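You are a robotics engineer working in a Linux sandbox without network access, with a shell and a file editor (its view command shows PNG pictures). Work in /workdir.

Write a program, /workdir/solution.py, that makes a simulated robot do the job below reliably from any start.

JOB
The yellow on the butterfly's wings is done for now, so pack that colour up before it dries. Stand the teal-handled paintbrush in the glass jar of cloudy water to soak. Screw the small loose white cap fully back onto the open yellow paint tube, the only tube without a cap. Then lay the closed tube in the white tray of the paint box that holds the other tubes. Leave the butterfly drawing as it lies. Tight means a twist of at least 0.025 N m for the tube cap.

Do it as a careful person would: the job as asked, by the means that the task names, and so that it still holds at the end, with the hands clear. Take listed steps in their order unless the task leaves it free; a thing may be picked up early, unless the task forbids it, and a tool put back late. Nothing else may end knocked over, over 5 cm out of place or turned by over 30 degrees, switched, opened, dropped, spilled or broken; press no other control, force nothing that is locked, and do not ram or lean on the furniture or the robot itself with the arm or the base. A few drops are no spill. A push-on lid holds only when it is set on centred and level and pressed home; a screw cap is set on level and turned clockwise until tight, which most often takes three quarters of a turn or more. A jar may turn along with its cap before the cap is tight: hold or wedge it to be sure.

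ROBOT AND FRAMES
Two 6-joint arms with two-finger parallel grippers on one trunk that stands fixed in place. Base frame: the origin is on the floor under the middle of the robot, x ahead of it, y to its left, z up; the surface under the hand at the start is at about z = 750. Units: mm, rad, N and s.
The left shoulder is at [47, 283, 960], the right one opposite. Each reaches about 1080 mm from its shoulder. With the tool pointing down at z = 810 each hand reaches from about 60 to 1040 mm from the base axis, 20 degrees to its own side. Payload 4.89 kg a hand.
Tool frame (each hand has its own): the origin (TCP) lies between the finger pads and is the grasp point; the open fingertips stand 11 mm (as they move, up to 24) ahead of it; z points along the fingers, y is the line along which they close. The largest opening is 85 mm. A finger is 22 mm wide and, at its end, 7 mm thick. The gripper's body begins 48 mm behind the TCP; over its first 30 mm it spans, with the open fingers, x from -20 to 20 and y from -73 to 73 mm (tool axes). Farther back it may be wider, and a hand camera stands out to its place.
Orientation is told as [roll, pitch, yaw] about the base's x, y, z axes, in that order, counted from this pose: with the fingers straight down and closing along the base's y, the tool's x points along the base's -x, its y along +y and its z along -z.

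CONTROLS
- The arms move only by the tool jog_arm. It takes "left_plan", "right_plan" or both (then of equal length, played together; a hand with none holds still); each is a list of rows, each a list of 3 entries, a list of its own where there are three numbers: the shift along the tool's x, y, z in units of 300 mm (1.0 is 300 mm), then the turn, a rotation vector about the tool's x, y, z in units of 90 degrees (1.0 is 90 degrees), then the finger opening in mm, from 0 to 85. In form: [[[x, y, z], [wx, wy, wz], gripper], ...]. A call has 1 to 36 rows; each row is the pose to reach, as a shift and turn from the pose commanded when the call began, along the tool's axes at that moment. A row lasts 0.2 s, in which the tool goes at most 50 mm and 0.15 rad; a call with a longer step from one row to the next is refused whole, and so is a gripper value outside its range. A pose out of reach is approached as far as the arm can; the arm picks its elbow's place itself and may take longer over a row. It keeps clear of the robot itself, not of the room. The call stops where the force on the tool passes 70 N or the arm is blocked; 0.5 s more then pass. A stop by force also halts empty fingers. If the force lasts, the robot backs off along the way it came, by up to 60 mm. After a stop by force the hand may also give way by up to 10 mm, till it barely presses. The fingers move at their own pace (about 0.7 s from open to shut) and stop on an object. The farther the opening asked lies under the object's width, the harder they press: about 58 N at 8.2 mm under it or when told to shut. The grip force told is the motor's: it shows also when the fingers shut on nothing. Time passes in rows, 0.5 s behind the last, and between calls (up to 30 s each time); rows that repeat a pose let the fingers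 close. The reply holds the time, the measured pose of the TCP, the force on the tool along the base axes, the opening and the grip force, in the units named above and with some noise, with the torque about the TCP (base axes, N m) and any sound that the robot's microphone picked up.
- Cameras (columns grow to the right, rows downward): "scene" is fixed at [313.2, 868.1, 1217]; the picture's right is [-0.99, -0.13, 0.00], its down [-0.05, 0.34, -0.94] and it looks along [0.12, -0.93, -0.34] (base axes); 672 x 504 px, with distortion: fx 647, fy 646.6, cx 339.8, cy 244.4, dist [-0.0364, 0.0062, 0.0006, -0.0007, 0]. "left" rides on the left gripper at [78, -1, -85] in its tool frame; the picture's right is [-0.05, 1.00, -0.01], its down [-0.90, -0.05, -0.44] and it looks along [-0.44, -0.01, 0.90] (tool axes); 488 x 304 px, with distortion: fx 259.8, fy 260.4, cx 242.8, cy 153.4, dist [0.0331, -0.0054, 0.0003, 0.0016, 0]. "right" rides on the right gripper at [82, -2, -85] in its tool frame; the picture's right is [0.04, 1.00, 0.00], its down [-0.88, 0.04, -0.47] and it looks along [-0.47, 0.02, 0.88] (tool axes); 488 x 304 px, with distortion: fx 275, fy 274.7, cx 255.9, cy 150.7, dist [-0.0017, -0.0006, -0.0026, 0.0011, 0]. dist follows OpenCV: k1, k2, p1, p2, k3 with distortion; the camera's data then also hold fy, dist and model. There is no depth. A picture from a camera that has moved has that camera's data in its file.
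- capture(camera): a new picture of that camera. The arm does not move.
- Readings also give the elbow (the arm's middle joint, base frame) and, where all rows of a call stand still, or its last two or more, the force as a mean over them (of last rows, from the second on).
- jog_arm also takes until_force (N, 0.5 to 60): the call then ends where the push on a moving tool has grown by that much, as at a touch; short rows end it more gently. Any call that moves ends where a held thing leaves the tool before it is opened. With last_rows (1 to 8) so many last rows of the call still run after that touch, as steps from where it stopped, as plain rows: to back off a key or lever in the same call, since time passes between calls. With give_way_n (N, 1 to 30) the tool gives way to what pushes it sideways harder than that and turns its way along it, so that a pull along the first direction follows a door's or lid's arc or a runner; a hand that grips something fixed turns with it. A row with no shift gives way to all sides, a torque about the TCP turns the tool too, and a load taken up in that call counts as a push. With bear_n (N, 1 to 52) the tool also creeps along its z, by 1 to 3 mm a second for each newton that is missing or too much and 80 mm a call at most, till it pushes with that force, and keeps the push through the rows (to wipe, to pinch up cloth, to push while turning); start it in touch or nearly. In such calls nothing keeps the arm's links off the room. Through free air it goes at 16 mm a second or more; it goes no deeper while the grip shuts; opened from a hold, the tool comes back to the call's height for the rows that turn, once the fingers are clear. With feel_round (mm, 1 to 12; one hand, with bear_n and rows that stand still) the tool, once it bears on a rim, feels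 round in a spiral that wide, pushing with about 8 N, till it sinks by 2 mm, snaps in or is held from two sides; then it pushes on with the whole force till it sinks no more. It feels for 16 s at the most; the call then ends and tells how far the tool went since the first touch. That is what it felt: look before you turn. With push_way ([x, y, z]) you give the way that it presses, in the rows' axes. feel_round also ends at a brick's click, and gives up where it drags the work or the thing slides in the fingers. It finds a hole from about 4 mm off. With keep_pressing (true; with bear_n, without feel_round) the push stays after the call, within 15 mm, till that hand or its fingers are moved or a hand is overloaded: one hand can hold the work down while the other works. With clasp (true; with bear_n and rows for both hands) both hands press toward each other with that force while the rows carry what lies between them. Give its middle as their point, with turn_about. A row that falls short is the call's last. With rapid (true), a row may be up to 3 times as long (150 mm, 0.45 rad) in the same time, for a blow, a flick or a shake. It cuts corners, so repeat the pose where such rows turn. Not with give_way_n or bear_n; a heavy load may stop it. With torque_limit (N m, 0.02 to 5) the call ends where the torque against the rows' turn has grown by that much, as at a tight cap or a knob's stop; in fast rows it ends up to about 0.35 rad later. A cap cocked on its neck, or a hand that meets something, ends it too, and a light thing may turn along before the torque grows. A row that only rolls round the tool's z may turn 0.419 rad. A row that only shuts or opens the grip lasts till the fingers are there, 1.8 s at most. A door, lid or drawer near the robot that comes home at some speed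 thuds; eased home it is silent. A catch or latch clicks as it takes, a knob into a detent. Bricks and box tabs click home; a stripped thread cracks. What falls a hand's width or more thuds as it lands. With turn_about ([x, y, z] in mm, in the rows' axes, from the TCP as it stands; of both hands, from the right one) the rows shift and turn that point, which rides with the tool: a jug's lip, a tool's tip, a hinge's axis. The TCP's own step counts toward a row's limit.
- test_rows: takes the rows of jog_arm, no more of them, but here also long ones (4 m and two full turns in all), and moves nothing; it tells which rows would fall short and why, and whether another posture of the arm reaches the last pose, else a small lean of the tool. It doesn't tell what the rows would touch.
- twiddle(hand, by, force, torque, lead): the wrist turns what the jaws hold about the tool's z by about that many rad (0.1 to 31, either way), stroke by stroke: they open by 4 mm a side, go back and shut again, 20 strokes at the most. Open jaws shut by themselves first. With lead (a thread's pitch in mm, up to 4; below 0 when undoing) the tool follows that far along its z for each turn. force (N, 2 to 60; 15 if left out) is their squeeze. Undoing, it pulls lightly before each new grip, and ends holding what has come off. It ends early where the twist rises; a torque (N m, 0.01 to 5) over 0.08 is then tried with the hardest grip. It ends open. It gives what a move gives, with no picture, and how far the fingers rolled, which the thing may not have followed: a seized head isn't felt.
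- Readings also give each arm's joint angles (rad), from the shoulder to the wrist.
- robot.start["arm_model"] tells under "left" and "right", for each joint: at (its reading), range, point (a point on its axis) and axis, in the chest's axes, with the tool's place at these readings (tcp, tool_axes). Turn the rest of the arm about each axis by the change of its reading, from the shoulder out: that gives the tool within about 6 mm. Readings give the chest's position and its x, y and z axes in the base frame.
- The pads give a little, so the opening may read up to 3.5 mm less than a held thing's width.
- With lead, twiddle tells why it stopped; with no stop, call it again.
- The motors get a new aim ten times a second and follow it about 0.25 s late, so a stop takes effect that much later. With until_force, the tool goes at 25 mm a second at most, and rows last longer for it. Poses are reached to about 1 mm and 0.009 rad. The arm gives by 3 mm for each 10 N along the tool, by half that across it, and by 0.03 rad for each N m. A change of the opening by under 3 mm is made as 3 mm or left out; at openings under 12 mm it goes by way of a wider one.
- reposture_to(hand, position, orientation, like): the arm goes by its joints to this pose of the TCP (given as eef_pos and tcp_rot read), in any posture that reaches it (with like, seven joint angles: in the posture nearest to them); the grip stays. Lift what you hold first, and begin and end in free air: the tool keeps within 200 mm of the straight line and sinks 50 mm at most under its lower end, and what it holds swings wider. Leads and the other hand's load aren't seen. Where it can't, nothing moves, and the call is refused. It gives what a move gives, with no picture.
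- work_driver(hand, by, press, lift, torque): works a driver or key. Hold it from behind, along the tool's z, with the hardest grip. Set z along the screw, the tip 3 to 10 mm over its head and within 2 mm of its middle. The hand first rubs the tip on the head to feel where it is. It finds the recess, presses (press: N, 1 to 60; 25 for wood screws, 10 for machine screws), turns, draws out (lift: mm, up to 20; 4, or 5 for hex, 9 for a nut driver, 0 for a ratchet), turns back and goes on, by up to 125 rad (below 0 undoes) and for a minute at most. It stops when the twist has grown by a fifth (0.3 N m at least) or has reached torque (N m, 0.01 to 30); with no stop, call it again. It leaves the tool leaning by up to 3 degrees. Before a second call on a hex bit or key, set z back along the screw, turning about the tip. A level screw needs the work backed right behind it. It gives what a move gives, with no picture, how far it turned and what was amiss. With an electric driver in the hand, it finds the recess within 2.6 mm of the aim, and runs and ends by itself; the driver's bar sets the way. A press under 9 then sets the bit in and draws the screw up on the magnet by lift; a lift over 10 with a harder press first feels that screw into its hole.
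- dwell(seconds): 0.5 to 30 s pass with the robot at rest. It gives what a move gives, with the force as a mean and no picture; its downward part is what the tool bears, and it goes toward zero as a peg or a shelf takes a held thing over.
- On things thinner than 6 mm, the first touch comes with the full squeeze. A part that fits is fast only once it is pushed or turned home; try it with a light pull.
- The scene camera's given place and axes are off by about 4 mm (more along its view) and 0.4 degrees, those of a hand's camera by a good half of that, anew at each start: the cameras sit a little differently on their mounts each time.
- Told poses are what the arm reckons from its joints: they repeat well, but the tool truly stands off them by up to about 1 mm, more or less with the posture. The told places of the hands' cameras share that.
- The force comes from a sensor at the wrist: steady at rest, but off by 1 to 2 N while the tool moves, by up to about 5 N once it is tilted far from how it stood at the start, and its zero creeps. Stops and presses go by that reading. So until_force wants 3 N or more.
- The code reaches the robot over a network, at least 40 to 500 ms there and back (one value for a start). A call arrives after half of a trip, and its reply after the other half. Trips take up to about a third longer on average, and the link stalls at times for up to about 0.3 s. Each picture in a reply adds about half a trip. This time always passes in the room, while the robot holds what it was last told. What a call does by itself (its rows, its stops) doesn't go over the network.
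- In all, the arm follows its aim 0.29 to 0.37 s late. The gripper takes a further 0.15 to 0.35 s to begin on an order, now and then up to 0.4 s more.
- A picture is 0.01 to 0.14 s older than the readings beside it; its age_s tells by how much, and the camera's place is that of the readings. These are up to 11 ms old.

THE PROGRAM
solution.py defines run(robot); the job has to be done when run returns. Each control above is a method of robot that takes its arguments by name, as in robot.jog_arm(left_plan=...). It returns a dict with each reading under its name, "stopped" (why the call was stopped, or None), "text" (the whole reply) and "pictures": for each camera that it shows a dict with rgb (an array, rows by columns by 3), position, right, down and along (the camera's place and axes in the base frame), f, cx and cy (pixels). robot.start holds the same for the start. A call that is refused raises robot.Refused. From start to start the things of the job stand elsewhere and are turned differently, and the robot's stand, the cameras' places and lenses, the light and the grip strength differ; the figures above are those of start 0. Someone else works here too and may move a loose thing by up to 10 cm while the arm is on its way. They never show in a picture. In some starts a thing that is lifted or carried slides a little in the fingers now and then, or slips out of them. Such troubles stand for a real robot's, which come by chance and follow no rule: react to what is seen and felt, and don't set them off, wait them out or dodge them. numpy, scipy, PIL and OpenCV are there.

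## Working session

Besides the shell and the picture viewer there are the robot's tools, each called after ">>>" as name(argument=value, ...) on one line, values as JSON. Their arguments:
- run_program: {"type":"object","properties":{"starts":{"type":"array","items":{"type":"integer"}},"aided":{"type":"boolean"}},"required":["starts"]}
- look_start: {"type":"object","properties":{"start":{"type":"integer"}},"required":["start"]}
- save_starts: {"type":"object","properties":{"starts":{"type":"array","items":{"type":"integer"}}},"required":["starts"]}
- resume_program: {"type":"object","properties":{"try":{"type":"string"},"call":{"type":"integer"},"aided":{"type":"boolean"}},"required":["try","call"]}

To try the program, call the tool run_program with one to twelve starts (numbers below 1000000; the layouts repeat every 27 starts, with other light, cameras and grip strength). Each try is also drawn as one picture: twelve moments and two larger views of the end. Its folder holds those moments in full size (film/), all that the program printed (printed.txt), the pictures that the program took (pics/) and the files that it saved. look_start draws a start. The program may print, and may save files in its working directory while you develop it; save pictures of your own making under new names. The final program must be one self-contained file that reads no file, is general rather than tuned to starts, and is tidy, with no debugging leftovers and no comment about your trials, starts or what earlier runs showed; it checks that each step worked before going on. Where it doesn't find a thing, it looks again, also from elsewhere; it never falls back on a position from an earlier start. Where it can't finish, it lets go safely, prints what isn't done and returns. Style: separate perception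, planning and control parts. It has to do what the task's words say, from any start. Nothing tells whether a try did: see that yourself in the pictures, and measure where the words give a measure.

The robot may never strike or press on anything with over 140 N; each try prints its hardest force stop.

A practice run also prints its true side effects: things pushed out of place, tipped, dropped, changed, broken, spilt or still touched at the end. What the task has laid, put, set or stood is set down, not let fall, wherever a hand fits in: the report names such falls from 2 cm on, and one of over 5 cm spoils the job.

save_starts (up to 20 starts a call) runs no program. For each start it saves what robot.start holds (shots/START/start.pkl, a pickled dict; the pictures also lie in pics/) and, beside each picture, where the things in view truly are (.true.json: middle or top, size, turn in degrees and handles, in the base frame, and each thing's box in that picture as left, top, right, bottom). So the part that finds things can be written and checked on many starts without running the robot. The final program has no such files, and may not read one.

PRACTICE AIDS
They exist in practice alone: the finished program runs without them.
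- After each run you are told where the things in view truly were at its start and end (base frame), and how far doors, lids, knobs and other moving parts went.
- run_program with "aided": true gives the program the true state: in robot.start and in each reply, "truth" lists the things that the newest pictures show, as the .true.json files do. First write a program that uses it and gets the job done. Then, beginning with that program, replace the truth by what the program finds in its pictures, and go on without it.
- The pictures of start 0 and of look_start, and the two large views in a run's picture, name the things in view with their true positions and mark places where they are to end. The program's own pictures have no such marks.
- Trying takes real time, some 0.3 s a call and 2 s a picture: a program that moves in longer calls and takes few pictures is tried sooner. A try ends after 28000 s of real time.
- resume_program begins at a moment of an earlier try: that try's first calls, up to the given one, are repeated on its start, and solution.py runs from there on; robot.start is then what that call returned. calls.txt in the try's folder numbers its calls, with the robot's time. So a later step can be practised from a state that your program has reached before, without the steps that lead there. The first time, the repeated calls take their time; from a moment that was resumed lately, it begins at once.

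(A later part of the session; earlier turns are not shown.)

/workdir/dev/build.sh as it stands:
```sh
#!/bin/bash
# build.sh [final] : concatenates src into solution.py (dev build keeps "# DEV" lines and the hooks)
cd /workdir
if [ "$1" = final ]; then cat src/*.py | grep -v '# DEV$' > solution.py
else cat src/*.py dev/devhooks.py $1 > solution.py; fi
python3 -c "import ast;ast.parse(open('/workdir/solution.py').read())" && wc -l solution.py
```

```bash
cd /workdir && cat src/f_screw.py src/g_bench.py
```

```text
THREAD_PITCH = 1.1
TIGHT_TWIST = 0.06
CAP_REACH = fingertip_reach(0) + STANDING_CAP.gap
THREADED_DEPTH = 4.0


class Screwing:
    """The cap hand's moves along and round the neck of the tube that the other hand holds.

    Places are those of the cap's mouth, from the neck's end, in the axes `facing` (z into the neck).
    """

    def __init__(self, cap_arm, tube_arm, facing, neck):
        self.arm, self.tube_arm = cap_arm, tube_arm
        self.facing, self.neck, self.mouth = facing, neck, CAP_REACH * Z
        self.roll = azimuth(facing.T @ cap_arm.aim[1][:, 0])
        self.middle_roll = self.roll + cap_arm.joints[-1]
        self.first_roll, self.last_roll = self.middle_roll - 2.95, self.middle_roll + 2.95
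        self.place = self.measured_place()
        self.unloaded = tube_arm.reading("force")
        self.deepest = 0.0

    def pose_for(self, place, roll):
        axes = self.facing @ turn(Z, roll)
        return self.neck + self.facing @ place - axes @ self.mouth, axes

    def measured_place(self):
        position, axes = self.arm.pose
        return self.facing.T @ (position + axes @ self.mouth - self.neck)

    def path(self, place, roll, shift, twist):
        rows = int(max(np.linalg.norm(place - self.place) / shift, abs(roll - self.roll) / twist)) + 1
        steps = np.linspace(np.r_[self.place, self.roll], np.r_[place, roll], rows + 1)[1:]
        return [self.pose_for(step[:3], step[3]) for step in steps]

    def go(self, place, roll=None, shift=0.5):
        roll = self.roll if roll is None else roll
        poses = self.path(place, roll, shift, ROW_TURN)
        self.arm.follow(poses + poses[-1:] * 3)
        self.place, self.roll = place, roll
        self.tube_arm.check_load()

    def push(self):
        self.arm.rest()
        return float((self.tube_arm.reading("force") - self.unloaded) @ self.facing[:, 2])

    def twist(self):
        readings = []
        for _ in range(3):
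            self.arm.rest(1)
            readings.append(-self.arm.reading("wrist_torque") @ self.facing[:, 2])
        return float(np.mean(readings))

    def state(self, tag):  # DEV
        log(tag, self.place.round(1), self.measured_place().round(1), "RF", (self.facing.T @ (self.tube_arm.reading("force") - self.unloaded)).round(1), "T", int(-self.arm.reading("wrist_torque") @ self.facing[:, 2] * 1000), self.tube_arm.width, self.tube_arm.squeeze, self.arm.width, self.arm.squeeze)  # DEV
    # DEV
    def sight(self):
        """Rolls the cap hand beside the tube and over its neck: each camera measures what the other hand holds."""
        beside = self.facing.T @ self.tube_arm.pose[1] @ [-4, -45, 22]
        mouths, necks = [], []
        self.go(at_height(beside, -25), self.first_roll, 25)
        for roll in self.first_roll + np.radians([0, 135, 270]):
            self.go(beside, roll, 10)
            mouths.append((self.tube_arm.look(), *self.arm.pose))
        self.go(at_height(beside, -18), shift=10)
        for roll in self.first_roll + np.radians([270, 180, 90, 0]):
            self.go(-18 * Z, roll, 15)
            necks.append((self.arm.look(), self.arm.pose[1]))
        neck, mouth = locate_neck(necks, self.neck), locate_mouth(mouths, self.mouth[2])
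        if neck is None or mouth is None:
            raise Setback("the neck or the cap's mouth does not show")
        log("neck off", self.facing.T @ (neck - self.neck))  # DEV
        self.neck, self.mouth = neck, mouth
        self.place = self.measured_place()
        position, axes = self.tube_arm.pose
        in_hand = axes.T @ (neck - position)
        log("neck in hand", in_hand)  # DEV
        askew = np.linalg.norm((in_hand - self.tube_arm.load.in_hand(tube_axis_point(TUBE_NECK)))[1:])
        self.deepest = -in_hand[0] - FINGER_HALF_WIDTH + mouth[2] - fingertip_reach(0) - 1
        if askew > 3.5 or self.deepest < THREADED_DEPTH + 1.5:
            raise Setback("tube or cap have shifted too far in the fingers")

    def bear(self):
        while self.push() < 1.2:
            if self.place[2] > self.deepest:
                raise Setback("the cap did not meet the neck")
            self.go(self.place + 0.6 * Z)
        self.state("bear")  # DEV

    def set_on(self, offset):
        self.go(at_height(offset, -7), self.first_roll, 3)
        self.arm.trim(*self.pose_for(self.place, self.roll), 0.3)
        self.arm.rest(5)
        self.unloaded = self.tube_arm.reading("force")
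        self.go(self.place + 2.5 * Z)
        self.bear()

    def turn_to(self, roll):
        """Turns clockwise, following the thread under a light push."""
        for roll in np.linspace(self.roll, roll, int(roll - self.roll) + 2)[1:]:
            feed = THREAD_PITCH * (roll - self.roll) / (2 * np.pi) + np.clip(0.2 * (2.0 - self.push()), -0.4, 0.4)
            self.go(self.place + feed * Z, roll)
            self.state("turn")  # DEV

    def catches(self):
        """Gives the cap a quarter turn, then tells by a light pull whether the thread has caught."""
        for _ in range(2):
            self.turn_to(self.roll + 0.8)
            self.bear()
        for _ in range(5):
            self.go(self.place - 0.6 * Z)
            self.state("pull")  # DEV
            if self.push() < -1.3:
                self.go(self.place + 0.7 * Z)
                return True
        return False

    def start_thread(self):
        """A cap that misses the neck drags it aside, so each try begins with a new sighting."""
        for offset in 0.4 * np.vstack([np.zeros((2, 3)), circle(3)]):
            self.sight()
            self.set_on(offset)
            self.tube_arm.look()  # DEV
            if self.catches():
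                self.arm.load = None
                self.turn_to(self.last_roll)
                return
            self.go(at_height(self.place, -25), shift=3)
        raise Setback("the cap's thread did not catch")

    def reach_over_cap(self):
        """Brings the open fingers round a cap that is on the thread already."""
        self.arm.set_fingers(22)
        self.go(-12 * Z, shift=15)
        self.go(THREADED_DEPTH * Z, shift=2)

    def regrip(self):
        """Winds the open hand back and takes the cap anew, however it sat before. Returns the twist without load."""
        depth = max(self.place[2] + CAP_REACH - self.mouth[2], THREADED_DEPTH)
        self.place = self.place + (CAP_REACH - self.mouth[2]) * Z
        self.mouth = at_height(self.mouth, CAP_REACH)
        for _ in range(3):
            self.arm.set_fingers(20)
            self.go(at_height(self.place, depth), self.first_roll)
            self.arm.trim(*self.pose_for(self.place, self.roll))
            slack = self.twist()
            self.arm.close_firmly(STANDING_CAP.width)
            self.state("regrip")  # DEV
            if self.arm.width > 2 * CAP_MOUTH_RADIUS + 1.2:
                depth -= 3
            elif self.arm.width < 2 * CAP_TOP_RADIUS - 1:
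                depth += 3
            else:
                return slack
        raise Setback("the fingers missed the cap")

    def holds_twist(self, slack):
        """A torque stop lets the twist go again, so it is built up in small steps and read at rest."""
        for _ in range(8):
            if self.roll > self.last_roll - 0.05:
                break
            self.go(self.place, self.roll + 0.05)
            twist = self.twist() - slack
            self.state(f"twist {twist:.3f} at {self.roll - self.first_roll:.2f}")  # DEV
            if twist > TIGHT_TWIST:
                return True
        return False

    def tighten(self):
        """Turns on in slow strokes until the cap holds well over the twist that counts as tight."""
        lead = THREAD_PITCH / (2 * np.pi) * Z
        for _ in range(3):
            slack = self.regrip()
            while self.tube_arm.squeeze < FIRM_SQUEEZE and self.tube_arm.opening > 10:
                self.tube_arm.press_harder()
            self.state("firm")  # DEV
            while self.roll < self.last_roll - 0.1:
                poses = self.path(self.place + lead * (self.last_roll - self.roll), self.last_roll, 1.0, 0.07)
                stopped = self.arm.follow(poses, torque_limit=TIGHT_TWIST)
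                roll = self.middle_roll - self.arm.joints[-1] if stopped else self.last_roll
                self.place, self.roll = self.place + lead * (roll - self.roll), roll
                if self.holds_twist(slack):
                    return
        raise Setback("the cap did not come tight")


NOMINAL_TABLE = 750.0
SURVEY_HEIGHT, CRUISE_HEIGHT = 310.0, 65.0


class Bench:
    """Both arms at the table, with what is known of its height and of the tall things on it."""

    def __init__(self, robot):
        self.link = Link(robot)
        self.left, self.right = Arm(self.link, "left"), Arm(self.link, "right")
        self.table, self.table_felt = NOMINAL_TABLE, False
        self.standing = {}

    def spot(self, x, y, height=0.0):
        return np.array([x, y, self.table + height], float)

    def on_table(self, point):
        return at_height(point, self.table)

    def route(self, arm, pose):
        other = self.right if arm is self.left else self.left
        obstacles = np.vstack([placed(HAND_BALLS, *other.pose), *self.standing.values()])
        body = np.vstack([HAND_BALLS, arm.load.balls]) if arm.load else HAND_BALLS
        return plan_route(arm.kinematics, arm.joints, arm.aim, pose, body, obstacles, self.table + CRUISE_HEIGHT)

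    def travel(self, arm, poses):
        """Goes to the first of the poses to which there is a clear way."""
        for pose in poses:
            route = self.route(arm, pose)
            if route:
                arm.follow(route + [pose])
                return
        raise Setback(f"the {arm.side} hand has no clear way")

    def set_aside(self, arm):
        side = 1 if arm is self.left else -1
        self.travel(arm, [(self.spot(450, side * 380, SURVEY_HEIGHT), tool_axes(0))])

    def look_down(self, arm, point, height, yaw=0.0):
        yaws = yaw + np.radians([0, 30, -30, 60, -60, 100, -100])
        position = at_height(point, self.table + height)
        if not arm.load:
            arm.opening = 85 if height > 2 * JAR_HEIGHT else 50
        self.travel(arm, [(position, tool_axes(each, lean)) for each in yaws for lean in (0, 0.15, 0.3)])
        return arm.look()

    def look_round(self, arm, point, height):
        views = []
        for yaw in np.radians([135, 45, -45, -135]):
            with suppress(Setback):
                views.append(self.look_down(arm, point, height, yaw))
        return views

    def finds(self, arm, find, spots, height):
        """Surveys the table from spot after spot, and goes down to that height to make sure of each find."""
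        for x, y in spots:
            with suppress(Setback):
                survey = self.look_down(arm, (x, y), SURVEY_HEIGHT)
                for _ in range(3):
                    glimpse = find(survey, self.spot(x + 60, y), 260)
                    log("survey", find.__name__[5:], glimpse)  # DEV
                    if glimpse is None:
                        break
                    seen = find(self.look_down(arm, glimpse.point, height), glimpse.point, 130)
                    log("close", find.__name__[5:], seen)  # DEV
                    if seen:
                        yield seen
                    survey.hide(glimpse.point + rings([15], 5))

    def locate(self, arm, name, find, spots, height):
        for seen in self.finds(arm, find, spots, height):
            return seen
        raise Setback(f"the {name} is nowhere to be seen")

    def look_again(self, arm, grasp, pose):
        seen = grasp.find(arm.look(), self.on_table(pose.point), 130)
        log("again", grasp.name, seen)  # DEV
        if seen is None:
            raise Setback(f"the {grasp.name} is no longer where it was seen")
        return seen

    def calibrate(self, arm, grasp, pose):
        """Corrects the camera's place on the hand until a thing shows at one place from two sides."""
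        sightings = []
        for yaw in np.radians([135, 0] if arm is self.right else [-135, 0]):
            self.travel(arm, [(pose.place(grasp.hover * Z), tool_axes(yaw + more)) for more in (0, 0.5, -0.5, 1, -1)])
            sightings.append((self.look_again(arm, grasp, pose).point[:2], arm.pose[1][:2, :2]))
        (first, first_axes), (second, second_axes) = sightings
        if level_distance(first, second) > 15:
            raise Setback(f"the {grasp.name} has moved")
        arm.camera_shift[:2] += np.linalg.solve(first_axes - second_axes, second - first)
        log("camera shift", arm.camera_shift)  # DEV

    def home_in(self, arm, grasp, pose):
        """Hovers over a thing, turned as for the grasp, until it is seen where it was expected."""
        arm.opening = 50
        for _ in range(4):
            self.travel(arm, grasp.hover_poses(pose))
            expected, pose = pose, self.look_again(arm, grasp, pose)
            if level_distance(pose.point, expected.point) < 10 and abs(wrap(pose.yaw - expected.yaw)) < 0.2:
                return pose
        raise Setback(f"the {grasp.name} does not lie still")

    def straddle(self, arm, grasp, point, axes):
        """Lowers the open fingers to the table round a point, then lifts them by what they grow in closing."""
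        arm.opening = grasp.width + 17
        reach = fingertip_reach(arm.opening)
        above = at_height(point, self.table + grasp.raised + reach + 17)
        arm.move(above, axes)
        arm.trim(above, axes, 0.7)
        leeway = 2.5 if self.table_felt else 15
        touched = arm.feel(-(grasp.raised + 19 + leeway) * Z)
        level = arm.pose[0][2] - reach
        log("touch", touched, level, self.table)  # DEV
        if not touched or abs(level - self.table) > grasp.raised + leeway:
            self.table_felt = False
            raise Setback("the fingers did not come down on the table")
        if not grasp.raised:
            self.table, self.table_felt = level, True
        grip = at_height(point, level + fingertip_reach(grasp.width) + grasp.gap)
        arm.move(grip, axes)
        arm.trim(grip, axes)

    def pick_up(self, arm, grasp, pose):
        """Takes the thing under the hand, and tells whether the hand had to come from its other side."""
        yaw = min(np.radians(grasp.yaws), key=lambda each: np.linalg.norm(tool_axes(pose.yaw + each) - arm.aim[1]))
        self.straddle(arm, grasp, pose.place(grasp.along * X), tool_axes(pose.yaw + yaw))
        if grasp.soft:
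            arm.close_softly(grasp.width)
        else:
            arm.close_firmly(grasp.width)
        log("grip", grasp.name, arm.opening, arm.width, arm.squeeze, arm.reading("force"))  # DEV
        arm.load = Load(grasp, Pose(self.on_table(pose.point), pose.yaw), arm.pose)
        arm.move_by(20 * Z, 7)
        return abs(wrap(yaw - np.radians(grasp.yaws[0]))) > 3

    def take(self, arm, grasp, pose):
        """Picks a thing up. If the hand cannot get at it the right way round, it first turns it on the table."""
        for _ in range(2):
            pose = self.home_in(arm, grasp, pose)
            if not self.pick_up(arm, grasp, pose):
                return
            self.put_down(arm, arm.load.turned_round())
        raise Setback(f"the hand cannot get at the {grasp.name}")

    def put_down(self, arm, poses):
        self.travel(arm, [(position + 12 * Z, axes) for position, axes in poses])
        arm.feel(-20 * Z, 3.0, 1.5)
        log("put down", arm.pose[0] - self.table * Z, arm.reading("force"))  # DEV
        arm.release()
        arm.move_by(30 * Z, 10)

    def let_go(self):
        """Puts what the hands hold back where it lay, and moves both out of the way."""
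        for arm in sorted((self.left, self.right), key=lambda each: each.load is not None):
            with suppress(Setback):
                if arm is self.left and arm.load and self.right.load:
                    self.make_room(arm.load.pose.point)
            with suppress(Setback):
                if arm.load:
                    self.put_down(arm, [arm.load.home])
            with suppress(Setback):
                if arm.load:
                    arm.feel((self.table - arm.aim[0][2]) * Z, shift=4)
            with suppress(Setback):
                arm.release()
                self.set_aside(arm)

    def make_room(self, point):
        """Keeps the right hand low with its load, and clear of a point that the left hand has to reach."""
        self.travel(self.right, [(self.spot(450, min(point[1] - 190, -250), 75), tool_axes(np.pi / 2))])
```

```bash
cd /workdir && cat src/h_job.py; cat dev/sum.sh dev/lg.sh dev/ed.py; ls dev runs | head -120
```

```text
# ======================================================================================
# The job
# ======================================================================================

ATTEMPTS = 7
LEFT_SPOTS = [(360, 270), (600, 300), (360, 480), (380, 40), (620, 60), (600, 520)]
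MIDDLE_SPOTS = [(420, -60), (330, -220), (600, -100), (350, 100), (600, 120), (560, -330)]
RIGHT_SPOTS = [(790, -320), (720, -460), (740, -100), (520, -350)]
BRUSH_LEAN = np.radians(26)


# ---- The brush goes into the jar ----

def note_jar(bench, jar):
    bench.standing["jar"] = np.vstack([np.c_[jar + rings([JAR_RADIUS - 14], height, 8), np.full(8, 17.0)]
                                       for height in (20, 50, JAR_HEIGHT - 12)])


def bring_brush_over(bench, jar, tip):
    """Holds the bristles over the jar's mouth, with the handle leaning away from the middle of the table."""
    arm, doubted = bench.left, False
    for _ in range(5):
        yaws = azimuth(jar - bench.spot(520, -100)) + np.radians([0, -20, 20, -40, 40, -60, 60, -80, -100])
        bench.travel(arm, [(jar + 70 * heading(yaw - np.pi / 2) + 170 * Z, tool_axes(yaw)) for yaw in yaws])
        before = View(bench.link.picture("scene"))
        seen = find_jar(arm.look(), jar, 150)
        log("jar", seen)  # DEV
        if seen is None:
            break
        moved, jar = level_distance(seen.point, jar), seen.point
        note_jar(bench, jar)
        if moved < 25:
            entries = [tool_axes(yaw, np.pi / 2 - BRUSH_LEAN) for yaw in yaws]
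            bench.travel(arm, [(jar + (JAR_HEIGHT + 15) * Z - axes @ tip, axes) for axes in entries])
            if (doubted and moved < 6) or jar_stayed(before, View(bench.link.picture("scene")), jar):
                return jar
            doubted = True
    raise Setback("the jar is no longer where it was seen")


def soak_brush(bench):
    arm = bench.left
    jar = bench.locate(arm, "jar", find_jar, LEFT_SPOTS, 260).point
    note_jar(bench, jar)
    if "brush" in bench.standing and brush_in_jar(arm.look(), jar):
        return
    bench.standing.pop("brush", None)
    bench.take(arm, BRUSH, bench.locate(arm, "brush", find_brush, LEFT_SPOTS, 200))
    tip, end = arm.load.in_hand([[along, 0, BRUSH_RADIUS] for along in BRUSH.ends])
    jar = bring_brush_over(bench, bench.on_table(jar), tip)

    axes = arm.aim[1]
    foot = jar - 22 * unit(at_height(axes[:, 2], 0)) + (JAR_FLOOR + 2) * Z
    entry, inside = arm.aim[0], foot - axes @ tip
    bench.standing["brush"] = balls_along(foot, inside + axes @ end, 20)
    arm.feel(inside - entry, shift=5)
    log("inserted", arm.pose[0] - inside, arm.width, arm.squeeze)  # DEV
    arm.look()  # DEV
    if arm.pose[0][2] > inside[2] + 18:
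        arm.move(entry, shift=15)
        del bench.standing["brush"]
        raise Setback("the brush did not go down into the jar")
    arm.release()
    arm.set_fingers(40)
    arm.move_by(-60 * axes[:, 2], 20)
    if not brush_in_jar(bench.look_down(arm, jar, 280), jar):
        raise Setback("the brush does not show in the jar")


# ---- The cap goes onto the tube ----

def hold_up(bench, point, slope):
    """The right hand holds a point of its load up toward the left hand. Returns where that point then is."""
    facing, meeting = facing_axes(slope), bench.spot(450, -140, 80)
    in_hand = bench.right.load.in_hand(point)
    bench.travel(bench.left, [(meeting + HOLDING_AXES @ in_hand - 85 * facing[:, 2], facing)])
    bench.travel(bench.right, [(meeting, HOLDING_AXES)])
    position, axes = bench.right.pose
    return position + axes @ in_hand


def stand_up_lying_cap(bench, cap):
    """The right hand takes the cap by its mouth and hands its top to the left, which stands it on the table."""
    left, right = bench.left, bench.right
    bench.travel(right, LYING_CAP.hover_poses(cap))
    if bench.pick_up(right, LYING_CAP, cap):
        bench.put_down(right, right.load.turned_round())
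        return
    bench.make_room(cap.point)
    beyond_pads = hold_up(bench, [LYING_CAP.along + FINGER_HALF_WIDTH + 2, 0, 5], 0.0)
    left.set_fingers(22)
    inward = left.aim[1][:, 2]
    left.move(beyond_pads - (fingertip_reach(0) + 12) * inward, shift=15)
    left.feel(12 * inward)
    right.look(), left.look()  # DEV
    left.close_firmly(STANDING_CAP.width)
    log("handed", left.width, left.squeeze, left.reading("force"))  # DEV
    if left.holding:
        right.release()
        left.load = Load(STANDING_CAP, cap, (cap.place((fingertip_reach(0) + 6) * Z), tool_axes(-0.5)))
    left.move_by(-60 * inward, 10)
    bench.let_go()


def topple_cap(bench, cap):
    arm = bench.right
    bench.take(arm, replace(STANDING_CAP, yaws=(-90, -45, 0)), cap)
    position, axes = arm.load.home
    leant = axes @ turn(Y, np.radians(-50))
    bench.put_down(arm, [(cap.place(9 * Z) - fingertip_reach(0) * leant[:, 2], leant)])


def inspect_cap(bench):
    for speck in bench.finds(bench.right, find_cap, MIDDLE_SPOTS, STANDING_CAP.hover):
        result = study_cap(bench.look_round(bench.right, speck.point, 50), speck.point)
        log("cap", *(result or [None]))  # DEV
        if result:
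            return result
    raise Setback("the cap is nowhere to be seen")


def ready_cap(bench):
    """Finds the loose cap and sees to it that it stands on its mouth."""
    for _ in range(6):
        stance, cap = inspect_cap(bench)
        if stance == "upright":
            return cap
        if stance == "lying":
            stand_up_lying_cap(bench, cap)
        else:
            topple_cap(bench, cap)
    raise Setback("the cap does not come to stand on its mouth")


def close_tube(bench):
    left, right = bench.left, bench.right
    bench.set_aside(left)
    tube = bench.locate(right, "tube", find_tube, MIDDLE_SPOTS, OPEN_TUBE.hover)
    capped = wears_cap(right.look(), tube)
    bench.calibrate(right, OPEN_TUBE, tube)
    cap = None if capped else ready_cap(bench)
    bench.take(right, OPEN_TUBE, tube)
    bench.make_room((cap or tube).point)
    if cap:
        bench.calibrate(left, STANDING_CAP, cap)
        bench.take(left, STANDING_CAP, cap)

    neck = hold_up(bench, tube_axis_point(TUBE_NECK), TUBE_SLOPE)
    screwing = Screwing(left, right, facing_axes(TUBE_SLOPE), neck)
    try:
        if capped:
            screwing.reach_over_cap()
        else:
            screwing.start_thread()
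        screwing.tighten()
    finally:
        if not left.load:
            left.set_fingers(22)
        left.move_by(-60 * left.aim[1][:, 2], 15)
    right.look()  # DEV
    bench.set_aside(left)
    bench.put_down(right, right.load.turned_round() + [right.load.home])


# ---- The tube goes into the tray ----

def lay_in_slot(bench, tray, slot, overview):
    arm = bench.right
    for above, lowest in zip(slot_poses(slot, 30), slot_poses(slot, 0)):
        if bench.route(arm, lowest) and bench.route(arm, above):
            break
    bench.travel(arm, [above])
    if not tray_stayed(overview, arm.look(), tray):
        raise Setback("the tray is no longer where it was seen")
    position, axes = lowest
    arm.move(position + 10 * Z, shift=15)
    arm.trim(position + 10 * Z, axes)
    arm.feel(-10 * Z)
    log("lowered", arm.pose[0] - position, arm.width, arm.squeeze, arm.reading("force"), axes[0, 2])  # DEV
    arm.look()  # DEV
    arm.release()
    arm.move_by(30 * Z, 10)


def trace_tube(bench, album):
    """Goes back to where pictures were taken before the tube was carried, and looks for it in them."""
    arm = bench.right
    arm.opening = 85
    for (position, axes), before in album:
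        bench.travel(arm, [(position, axes)])
        tube = find_laid_tube(before, arm.look(), bench.on_table(position + 80 * X), 260)
        if tube:
            return tube
    raise Setback("the tube does not show in its slot")


def stow_tube(bench):
    arm = bench.right
    tube = bench.locate(arm, "tube", find_tube, MIDDLE_SPOTS, CLOSED_TUBE.hover)
    way = bench.look_down(arm, tube.point + [120, -80, 0], SURVEY_HEIGHT)
    way.hide(tube.place(box_corners((-50, 55), (-22, 22), (0, 15))))
    album = [(arm.aim, way)]
    tray = bench.locate(arm, "tray", find_tray, RIGHT_SPOTS, 190)
    overview = arm.look()
    album.insert(0, (arm.aim, overview))
    slot = find_empty_slot(overview, tray)
    log("slot", slot)  # DEV
    if slot is None:
        raise Setback("the tray shows no empty slot")

    bench.take(arm, CLOSED_TUBE, tube)
    home = arm.load.home
    with suppress(Dropped):
        lay_in_slot(bench, tray, slot, overview)
    tube = trace_tube(bench, album)
    if not lies_in_slot(tube, slot):
        bench.travel(arm, STRAY_TUBE.hover_poses(tube))
        bench.pick_up(arm, STRAY_TUBE, tube)
        bench.put_down(arm, [home])
        raise Setback("the tube came to lie beside its slot")


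def persist(bench, step):
    """Tries a step until it has worked; after a setback the hands let go and it starts afresh."""
    for _ in range(ATTEMPTS):
        try:
            step(bench)
            return True
        except Setback as setback:
            print(f"Setback: {setback}.")
            bench.let_go()
    return False


def run(robot):
    bench = Bench(robot)
    if not persist(bench, soak_brush):
        print("Not done: the brush does not stand in the jar.")
    if not persist(bench, close_tube):
        print("Not done: the tube is not closed, and not in its tray.")
    elif not persist(bench, stow_tube):
        print("Not done: the tube is closed, but not in its tray.")
    bench.let_go()
#!/bin/bash
# one compact paragraph a try
for d in /workdir/runs/$1*; do echo "== $(basename $d)"; grep -E "^(grip|mouth \[|neck in|bear|twist|jar stayed|brush in|wears|cap |handed|tray again|lowered|in slot|laid tube|  harder|PRINT|camera shift)|left the tool|passed its limit|heard" $d/log.txt | sed -E 's/; the commanded pose[^|]*//; s/^grip (\w+) [0-9.]+ ([0-9.]+)0 ([0-9.]+)0 .*/\1 \2\/\3/; s/^bear \[[^]]*\] \[.*, ([-0-9.]+)\] RF.*/b\1/; s/^twist ([-0-9.]+) at ([0-9.]+).*/T\1@\2/; s/^mouth (\[[^]]*\]).*/m\1/; s/^neck in hand /n/; s/^camera shift /c/; s/stopped in row/row/; s/the held thing left the tool/LEFT/; s/^ +//; s/^tray again <\[[^]]*\]/tray/' | sed -E 's/^(jar stayed|brush in jar|c\[|tray ).*//; s/ <\[[^>]*( s=[0-9.]+)>/\1/' | grep . | tr '\n' ';' ; echo; done
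#!/bin/bash
# lg.sh run [from-pattern]
cat /workdir/runs/$1*/log.txt | sed -n "/${2:-.}/,\$p" | grep -v -E "^(neck|mouth) dot|as much as was asked" | sed -E 's/; the commanded pose[^|]*//; s/   \[([0-9]+) picture (.).*/[\1\2]/' | awk '/^\[[0-9]+[lr]\]$/{printf "%s",$0;next}{print}' | cut -c1-200

def sub(path, old, new):
    path='/workdir/src/'+path
    s=open(path).read(); assert s.count(old)==1, (path, old, s.count(old)); open(path,'w').write(s.replace(old,new))
def between(path, a, b, new):
    path='/workdir/src/'+path
    s=open(path).read(); i=s.index(a); j=s.index(b,i) if b else len(s); open(path,'w').write(s[:i]+new+s[j:])
dev:
base.py
build.sh
crops.py
devhooks.py
drips.py
ed.py
ev_tray.py
lg.sh
lib.py
mont.py
pecks.py
sum.sh
views.py
zoom.py

runs:
002_start1
003_start1
004_start1
005_start1
006_start1
006_start2
007_start1
008_start1
009_start1
010_start1
011_start1
012_start1
013_start1
014_start1
014_start2
014_start3
015_start1
015_start2
015_start3
016_start0
016_start2
016_start4
016_start5
016_start6
016_start7
017_start2
017_start4
017_start5
017_start7
018_start4
019_start2
019_start5
020_start2
020_start4
020_start5
020_start7
021_start1
021_start10
021_start11
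021_start12
021_start13
021_start3
021_start8
021_start9
022_start1
022_start11
022_start9
023_start1
023_start11
024_start1
024_start11
025_start11
025_start14
025_start15
025_start16
025_start3
025_start9
```

```bash
cd /workdir && dev/build.sh
```

```text
1640 solution.py
```

>>> run_program(starts=[11,27,29,31,32,33,34,42])

```text
start 11: the program ran to its end; ended at 475 s after 263 calls; force stops 0; side effects: none; picture: runs/026_start11/film.png
truly, at the start (base frame, mm): teal paintbrush middle [512.0, 305.0, 747.0], turned 6.0 degrees; water jar middle [377.0, 304.0, 790.0], turned 21.0 degrees; lemon yellow paint tube middle [476.0, 51.0, 748.0], turned -87.0 degrees; moulded tube tray middle [901.0, -226.0, 751.0], turned -87.0 degrees; butterfly drawing middle [809.0, 1.0, 744.0], its own corners [[655.0, 98.0, 745.0], [666.0, -112.0, 745.0], [963.0, -96.0, 745.0], [952.0, 114.0, 745.0]], 100% lying open; eraser middle [571.0, 246.0, 749.0], turned -19.0 degrees; tube cap middle [505.0, -41.0, 750.0], turned -139.0 degrees; colour test sheet middle [671.0, 393.0, 744.0], its own corners [[555.0, 448.0, 745.0], [580.0, 302.0, 745.0], [787.0, 337.0, 745.0], [762.0, 483.0, 745.0]], 100% lying open; sketching pencil middle [716.0, 206.0, 747.0], turned -91.0 degrees; paint-stained palette middle [713.0, -243.0, 752.0], turned -145.0 degrees
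truly, at the end (base frame, mm): teal paintbrush middle [371.0, 326.0, 832.0], turned 86.0 degrees; water jar middle [377.0, 304.0, 790.0], turned 21.0 degrees; lemon yellow paint tube middle [941.0, -151.0, 753.0], turned 94.0 degrees; moulded tube tray middle [901.0, -226.0, 751.0], turned -87.0 degrees; butterfly drawing middle [809.0, 1.0, 744.0], its own corners [[655.0, 98.0, 745.0], [666.0, -112.0, 745.0], [963.0, -96.0, 745.0], [952.0, 114.0, 745.0]], 100% lying open; eraser middle [571.0, 246.0, 749.0], turned -19.0 degrees; colour test sheet middle [671.0, 393.0, 744.0], its own corners [[555.0, 448.0, 745.0], [580.0, 302.0, 745.0], [787.0, 337.0, 745.0], [762.0, 483.0, 745.0]], 100% lying open; mixing dish middle [692.0, -410.0, 754.0], turned -44.0 degrees; paint-stained palette middle [713.0, -243.0, 752.0], turned -145.0 degrees; cotton rag middle [704.0, -570.0, 749.0], its own corners [[620.0, -534.0, 744.0], [627.0, -637.0, 764.0], [768.0, -571.0, 758.0], [780.0, -497.0, 745.0]], 53% lying open; sketching pencil middle [716.0, 206.0, 747.0], turned -91.0 degrees

start 27: the program ran to its end; ended at 420 s after 232 calls; force stops 0; side effects: none; picture: runs/026_start27/film.png
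truly, at the start (base frame, mm): teal paintbrush middle [570.0, 170.0, 754.0], turned 177.0 degrees; water jar middle [472.0, 248.0, 796.0], turned -57.0 degrees; lemon yellow paint tube middle [488.0, -74.0, 755.0], turned -97.0 degrees; moulded tube tray middle [859.0, -420.0, 757.0], turned -97.0 degrees; butterfly drawing middle [807.0, -180.0, 751.0], its own corners [[672.0, -58.0, 751.0], [647.0, -267.0, 751.0], [942.0, -302.0, 751.0], [967.0, -94.0, 751.0]], 100% lying open; paint-stained palette middle [659.0, -405.0, 759.0], turned -79.0 degrees; tube cap middle [782.0, -407.0, 760.0], turned 83.0 degrees; tube cap middle [785.0, -390.0, 760.0], turned 83.0 degrees; tube cap middle [786.0, -373.0, 760.0], turned 83.0 degrees; tube cap middle [781.0, -424.0, 760.0], turned 83.0 degrees; tube cap middle [789.0, -356.0, 760.0], turned 83.0 degrees; tube cap middle [779.0, -441.0, 760.0], turned 83.0 degrees; tube cap middle [792.0, -339.0, 760.0], turned 83.0 degrees; tube cap middle [776.0, -458.0, 760.0], turned 83.0 degrees; tube cap middle [775.0, -475.0, 760.0], turned 83.0 degrees; orange paint tube middle [818.0, -411.0, 760.0], turned 83.0 degrees
truly, at the end (base frame, mm): teal paintbrush middle [469.0, 270.0, 838.0], turned 121.0 degrees; water jar middle [472.0, 248.0, 796.0], turned -57.0 degrees; lemon yellow paint tube middle [909.0, -353.0, 760.0], turned 84.0 degrees; moulded tube tray middle [859.0, -419.0, 757.0], turned -97.0 degrees; butterfly drawing middle [807.0, -180.0, 751.0], its own corners [[672.0, -58.0, 751.0], [647.0, -267.0, 751.0], [942.0, -302.0, 751.0], [967.0, -94.0, 751.0]], 100% lying open; paint-stained palette middle [659.0, -405.0, 759.0], turned -79.0 degrees; mixing dish middle [695.0, -569.0, 761.0], turned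 -130.0 degrees; ruler middle [756.0, 425.0, 752.0], turned 17.0 degrees; colour test sheet middle [739.0, 229.0, 751.0], its own corners [[634.0, 304.0, 751.0], [633.0, 156.0, 751.0], [843.0, 155.0, 751.0], [844.0, 303.0, 751.0]], 100% lying open; tube cap middle [783.0, -406.0, 760.0], turned 83.0 degrees; tube cap middle [779.0, -440.0, 760.0], turned 83.0 degrees; tube cap middle [781.0, -423.0, 760.0], turned 83.0 degrees

start 29: the program ran to its end; ended at 430 s after 251 calls; force stops 0; side effects: none; picture: runs/026_start29/film.png
truly, at the start (base frame, mm): teal paintbrush middle [491.0, 249.0, 754.0], turned 3.0 degrees; water jar middle [365.0, 330.0, 797.0], turned 100.0 degrees; lemon yellow paint tube middle [453.0, -4.0, 756.0], turned -90.0 degrees; moulded tube tray middle [868.0, -293.0, 758.0], turned -89.0 degrees; butterfly drawing middle [783.0, -64.0, 751.0], its own corners [[632.0, 38.0, 752.0], [637.0, -172.0, 752.0], [934.0, -166.0, 752.0], [929.0, 44.0, 752.0]], 100% lying open; paint-stained palette middle [677.0, -315.0, 759.0], turned -63.0 degrees; tube cap middle [458.0, -102.0, 757.0], turned -45.0 degrees; tube cap middle [791.0, -223.0, 760.0], turned 91.0 degrees; tube cap middle [790.0, -240.0, 760.0], turned 91.0 degrees; tube cap middle [790.0, -257.0, 760.0], turned 91.0 degrees; tube cap middle [791.0, -274.0, 760.0], turned 91.0 degrees; tube cap middle [791.0, -291.0, 760.0], turned 91.0 degrees; tube cap middle [792.0, -308.0, 760.0], turned 91.0 degrees; tube cap middle [792.0, -326.0, 760.0], turned 91.0 degrees; crimson lake paint tube middle [827.0, -222.0, 760.0], turned 91.0 degrees; scarlet lake paint tube middle [826.0, -239.0, 760.0], turned 91.0 degrees
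truly, at the end (base frame, mm): teal paintbrush middle [356.0, 351.0, 839.0], turned 22.0 degrees; water jar middle [365.0, 330.0, 797.0], turned 100.0 degrees; lemon yellow paint tube middle [908.0, -220.0, 760.0], turned 91.0 degrees; moulded tube tray middle [868.0, -293.0, 758.0], turned -89.0 degrees; butterfly drawing middle [783.0, -64.0, 751.0], its own corners [[632.0, 38.0, 752.0], [637.0, -172.0, 752.0], [934.0, -166.0, 752.0], [929.0, 44.0, 752.0]], 100% lying open; colour test sheet middle [658.0, 332.0, 751.0], its own corners [[544.0, 392.0, 752.0], [564.0, 245.0, 752.0], [772.0, 273.0, 752.0], [752.0, 420.0, 752.0]], 100% lying open; eraser middle [543.0, 175.0, 756.0], turned -64.0 degrees; paint-stained palette middle [677.0, -315.0, 759.0], turned -63.0 degrees; ruler middle [706.0, 512.0, 752.0], turned 29.0 degrees; mixing dish middle [739.0, -507.0, 761.0], turned -120.0 degrees; cotton rag middle [660.0, -631.0, 756.0], its own corners [[576.0, -592.0, 752.0], [580.0, -695.0, 771.0], [723.0, -634.0, 765.0], [738.0, -561.0, 752.0]], 53% lying open

start 31: the program ran to its end; ended at 443 s after 245 calls; force stops 0; side effects: none; picture: runs/026_start31/film.png
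truly, at the start (base frame, mm): teal paintbrush middle [535.0, 237.0, 756.0], turned 2.0 degrees; water jar middle [414.0, 106.0, 798.0], turned 10.0 degrees; lemon yellow paint tube middle [496.0, -14.0, 757.0], turned -86.0 degrees; moulded tube tray middle [910.0, -307.0, 759.0], turned -89.0 degrees; butterfly drawing middle [826.0, -77.0, 753.0], its own corners [[676.0, 25.0, 753.0], [680.0, -185.0, 753.0], [976.0, -180.0, 753.0], [973.0, 30.0, 753.0]], 100% lying open; eraser middle [649.0, 203.0, 758.0], turned -112.0 degrees; tube cap middle [502.0, -125.0, 758.0], turned -88.0 degrees; sketching pencil middle [740.0, 131.0, 756.0], turned -94.0 degrees; colour test sheet middle [702.0, 319.0, 753.0], its own corners [[588.0, 379.0, 753.0], [608.0, 232.0, 753.0], [816.0, 259.0, 753.0], [797.0, 406.0, 753.0]], 100% lying open
truly, at the end (base frame, mm): teal paintbrush middle [406.0, 127.0, 840.0], turned 25.0 degrees; water jar middle [415.0, 106.0, 798.0], turned 10.0 degrees; lemon yellow paint tube middle [953.0, -234.0, 761.0], turned 92.0 degrees; moulded tube tray middle [910.0, -307.0, 759.0], turned -89.0 degrees; butterfly drawing middle [826.0, -77.0, 753.0], its own corners [[676.0, 25.0, 753.0], [680.0, -185.0, 753.0], [976.0, -180.0, 753.0], [973.0, 30.0, 753.0]], 100% lying open; colour test sheet middle [702.0, 319.0, 753.0], its own corners [[588.0, 379.0, 753.0], [608.0, 232.0, 753.0], [816.0, 259.0, 753.0], [797.0, 406.0, 753.0]], 100% lying open; eraser middle [649.0, 203.0, 758.0], turned -112.0 degrees; paint-stained palette middle [712.0, -326.0, 761.0], turned -77.0 degrees; ruler middle [706.0, 498.0, 754.0], turned 14.0 degrees; mixing dish middle [722.0, -497.0, 763.0], turned -65.0 degrees

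start 32: the program ran to its end; ended at 522 s after 247 calls; force stops 0; side effects: none; picture: runs/026_start32/film.png
truly, at the start (base frame, mm): teal paintbrush middle [563.0, 177.0, 753.0], turned -6.0 degrees; water jar middle [504.0, 404.0, 796.0], turned 39.0 degrees; lemon yellow paint tube middle [489.0, -68.0, 755.0], turned -97.0 degrees; moulded tube tray middle [858.0, -414.0, 757.0], turned -97.0 degrees; butterfly drawing middle [808.0, -175.0, 750.0], its own corners [[673.0, -52.0, 751.0], [647.0, -261.0, 751.0], [942.0, -297.0, 751.0], [968.0, -89.0, 751.0]], 100% lying open; tube cap middle [504.0, -166.0, 756.0], turned -138.0 degrees; paint-stained palette middle [666.0, -400.0, 759.0], turned -139.0 degrees; tube cap middle [792.0, -333.0, 759.0], turned 83.0 degrees; tube cap middle [789.0, -350.0, 759.0], turned 83.0 degrees; tube cap middle [786.0, -367.0, 759.0], turned 83.0 degrees; tube cap middle [785.0, -384.0, 759.0], turned 83.0 degrees; crimson lake paint tube middle [828.0, -338.0, 759.0], turned 83.0 degrees; tube cap middle [782.0, -401.0, 759.0], turned 83.0 degrees; scarlet lake paint tube middle [825.0, -355.0, 759.0], turned 83.0 degrees; burnt sienna paint tube middle [822.0, -372.0, 759.0], turned 83.0 degrees; tube cap middle [781.0, -418.0, 759.0], turned 83.0 degrees
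truly, at the end (base frame, mm): teal paintbrush middle [502.0, 427.0, 838.0], turned 13.0 degrees; water jar middle [504.0, 404.0, 796.0], turned 39.0 degrees; lemon yellow paint tube middle [910.0, -348.0, 759.0], turned 83.0 degrees; moulded tube tray middle [858.0, -414.0, 757.0], turned -97.0 degrees; butterfly drawing middle [808.0, -175.0, 750.0], its own corners [[673.0, -52.0, 751.0], [647.0, -261.0, 751.0], [942.0, -297.0, 751.0], [968.0, -89.0, 751.0]], 100% lying open; paint-stained palette middle [666.0, -400.0, 759.0], turned -139.0 degrees; mixing dish middle [705.0, -585.0, 761.0], turned -84.0 degrees; colour test sheet middle [740.0, 235.0, 750.0], its own corners [[636.0, 310.0, 751.0], [635.0, 162.0, 751.0], [845.0, 160.0, 751.0], [846.0, 308.0, 751.0]], 100% lying open; tube cap middle [782.0, -401.0, 759.0], turned 83.0 degrees; tube cap middle [778.0, -435.0, 759.0], turned 83.0 degrees; tube cap middle [781.0, -418.0, 759.0], turned 83.0 degrees

start 33: the program ran to its end; ended at 484 s after 248 calls; force stops 0; side effects: none; picture: runs/026_start33/film.png
truly, at the start (base frame, mm): teal paintbrush middle [501.0, 214.0, 750.0], turned 1.0 degrees; water jar middle [293.0, 386.0, 792.0], turned 1.0 degrees; lemon yellow paint tube middle [454.0, -37.0, 751.0], turned -92.0 degrees; moulded tube tray middle [860.0, -340.0, 753.0], turned -91.0 degrees; butterfly drawing middle [783.0, -108.0, 747.0], its own corners [[635.0, -1.0, 747.0], [633.0, -211.0, 747.0], [930.0, -214.0, 747.0], [932.0, -4.0, 747.0]], 100% lying open; tube cap middle [467.0, -127.0, 752.0], turned -60.0 degrees; eraser middle [567.0, 174.0, 752.0], turned -96.0 degrees; paint-stained palette middle [660.0, -353.0, 755.0], turned -49.0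 degrees; colour test sheet middle [670.0, 292.0, 747.0], its own corners [[558.0, 355.0, 747.0], [573.0, 208.0, 747.0], [782.0, 229.0, 747.0], [767.0, 376.0, 747.0]], 100% lying open; tube cap middle [785.0, -267.0, 756.0], turned 89.0 degrees; tube cap middle [784.0, -284.0, 756.0], turned 89.0 degrees; tube cap middle [783.0, -301.0, 756.0], turned 89.0 degrees
truly, at the end (base frame, mm): teal paintbrush middle [286.0, 408.0, 835.0], turned 27.0 degrees; water jar middle [293.0, 387.0, 792.0], turned 1.0 degrees; lemon yellow paint tube middle [903.0, -265.0, 756.0], turned 93.0 degrees; moulded tube tray middle [860.0, -338.0, 753.0], turned -90.0 degrees; butterfly drawing middle [783.0, -108.0, 747.0], its own corners [[635.0, -1.0, 747.0], [633.0, -211.0, 747.0], [930.0, -214.0, 747.0], [932.0, -4.0, 747.0]], 100% lying open; paint-stained palette middle [660.0, -353.0, 755.0], turned -49.0 degrees; mixing dish middle [642.0, -525.0, 757.0], turned -101.0 degrees; eraser middle [567.0, 174.0, 752.0], turned -96.0 degrees; colour test sheet middle [670.0, 292.0, 747.0], its own corners [[558.0, 355.0, 747.0], [573.0, 208.0, 747.0], [782.0, 229.0, 747.0], [767.0, 376.0, 747.0]], 100% lying open; tube cap middle [783.0, -385.0, 756.0], turned 90.0 degrees; tube cap middle [783.0, -368.0, 756.0], turned 90.0 degrees; tube cap middle [784.0, -403.0, 755.0], turned 90.0 degrees

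start 34: the program ran to its end; ended at 659 s after 354 calls; force stops 0; side effects: none; picture: runs/026_start34/film.png
truly, at the start (base frame, mm): teal paintbrush middle [527.0, 216.0, 753.0], turned -5.0 degrees; water jar middle [361.0, 265.0, 796.0], turned -38.0 degrees; lemon yellow paint tube middle [457.0, -29.0, 754.0], turned -97.0 degrees; moulded tube tray middle [833.0, -370.0, 757.0], turned -96.0 degrees; butterfly drawing middle [778.0, -131.0, 750.0], its own corners [[641.0, -11.0, 751.0], [619.0, -220.0, 751.0], [914.0, -251.0, 751.0], [936.0, -42.0, 751.0]], 100% lying open; tube cap middle [465.0, -136.0, 756.0], turned -127.0 degrees; eraser middle [599.0, 165.0, 755.0], turned -78.0 degrees; colour test sheet middle [703.0, 278.0, 750.0], its own corners [[598.0, 351.0, 751.0], [599.0, 203.0, 751.0], [809.0, 204.0, 751.0], [808.0, 352.0, 751.0]], 100% lying open; paint-stained palette middle [635.0, -376.0, 758.0], turned -135.0 degrees; sketching pencil middle [718.0, 86.0, 753.0], turned -101.0 degrees; tube cap middle [765.0, -290.0, 759.0], turned 84.0 degrees; tube cap middle [762.0, -307.0, 759.0], turned 84.0 degrees; tube cap middle [760.0, -324.0, 759.0], turned 84.0 degrees; tube cap middle [759.0, -341.0, 759.0], turned 84.0 degrees; tube cap middle [756.0, -358.0, 759.0], turned 84.0 degrees; tube cap middle [755.0, -375.0, 759.0], turned 84.0 degrees
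truly, at the end (base frame, mm): teal paintbrush middle [352.0, 286.0, 837.0], turned 20.0 degrees; water jar middle [361.0, 265.0, 796.0], turned -38.0 degrees; lemon yellow paint tube middle [883.0, -309.0, 759.0], turned 83.0 degrees; moulded tube tray middle [832.0, -375.0, 757.0], turned -97.0 degrees; butterfly drawing middle [778.0, -131.0, 750.0], its own corners [[641.0, -11.0, 751.0], [619.0, -220.0, 751.0], [914.0, -251.0, 751.0], [936.0, -42.0, 751.0]], 100% lying open; paint-stained palette middle [635.0, -376.0, 758.0], turned -135.0 degrees; eraser middle [599.0, 165.0, 755.0], turned -78.0 degrees; colour test sheet middle [703.0, 278.0, 750.0], its own corners [[598.0, 351.0, 751.0], [599.0, 203.0, 751.0], [809.0, 204.0, 751.0], [808.0, 352.0, 751.0]], 100% lying open; mixing dish middle [687.0, -552.0, 760.0], turned -49.0 degrees; tube cap middle [749.0, -413.0, 759.0], turned 83.0 degrees; tube cap middle [752.0, -396.0, 759.0], turned 83.0 degrees; tube cap middle [748.0, -431.0, 759.0], turned 84.0 degrees; tube cap middle [754.0, -379.0, 759.0], turned 83.0 degrees; tube cap middle [756.0, -362.0, 759.0], turned 84.0 degrees; tube cap middle [758.0, -345.0, 759.0], turned 83.0 degrees; tube cap middle [760.0, -328.0, 759.0], turned 83.0 degrees
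Setback: the tube is not in the fingers.
Setback: the tube is nowhere to be seen.
Setback: the tube is nowhere to be seen.
Setback: the tube is nowhere to be seen.
Setback: the tube is nowhere to be seen.
Setback: the tube is nowhere to be seen.
Setback: the tube is nowhere to be seen.
Not done: the tube is closed, but not in its tray.

start 42: the program ran to its end; ended at 422 s after 240 calls; force stops 0; side effects: none; picture: runs/026_start42/film.png
truly, at the start (base frame, mm): teal paintbrush middle [539.0, 249.0, 755.0], turned 0.0 degrees; water jar middle [377.0, 291.0, 797.0], turned -140.0 degrees; lemon yellow paint tube middle [490.0, 0.0, 756.0], turned -90.0 degrees; moulded tube tray middle [892.0, -310.0, 758.0], turned -91.0 degrees; butterfly drawing middle [818.0, -77.0, 752.0], its own corners [[672.0, 32.0, 752.0], [667.0, -178.0, 752.0], [964.0, -185.0, 752.0], [968.0, 25.0, 752.0]], 100% lying open; eraser middle [613.0, 179.0, 757.0], turned -104.0 degrees; paint-stained palette middle [689.0, -327.0, 760.0], turned -79.0 degrees; tube cap middle [816.0, -270.0, 760.0], turned 89.0 degrees; tube cap middle [817.0, -253.0, 760.0], turned 89.0 degrees; tube cap middle [816.0, -287.0, 760.0], turned 89.0 degrees; tube cap middle [818.0, -236.0, 760.0], turned 89.0 degrees; tube cap middle [815.0, -304.0, 760.0], turned 89.0 degrees; colour test sheet middle [710.0, 324.0, 752.0], its own corners [[598.0, 389.0, 752.0], [612.0, 241.0, 752.0], [821.0, 260.0, 752.0], [807.0, 408.0, 752.0]], 100% lying open; tube cap middle [816.0, -321.0, 760.0], turned 89.0 degrees; tube cap middle [815.0, -339.0, 760.0], turned 89.0 degrees; tube cap middle [814.0, -356.0, 760.0], turned 89.0 degrees
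truly, at the end (base frame, mm): teal paintbrush middle [368.0, 312.0, 839.0], turned 19.0 degrees; water jar middle [378.0, 291.0, 797.0], turned -140.0 degrees; lemon yellow paint tube middle [937.0, -240.0, 760.0], turned 88.0 degrees; moulded tube tray middle [893.0, -309.0, 758.0], turned -91.0 degrees; butterfly drawing middle [818.0, -77.0, 752.0], its own corners [[672.0, 32.0, 752.0], [667.0, -178.0, 752.0], [964.0, -185.0, 752.0], [968.0, 25.0, 752.0]], 100% lying open; paint-stained palette middle [689.0, -327.0, 760.0], turned -79.0 degrees; eraser middle [613.0, 179.0, 757.0], turned -104.0 degrees; mixing dish middle [682.0, -513.0, 762.0], turned -36.0 degrees; colour test sheet middle [710.0, 324.0, 752.0], its own corners [[598.0, 389.0, 752.0], [612.0, 241.0, 752.0], [821.0, 260.0, 752.0], [807.0, 408.0, 752.0]], 100% lying open; ruler middle [697.0, 495.0, 753.0], turned 4.0 degrees
```

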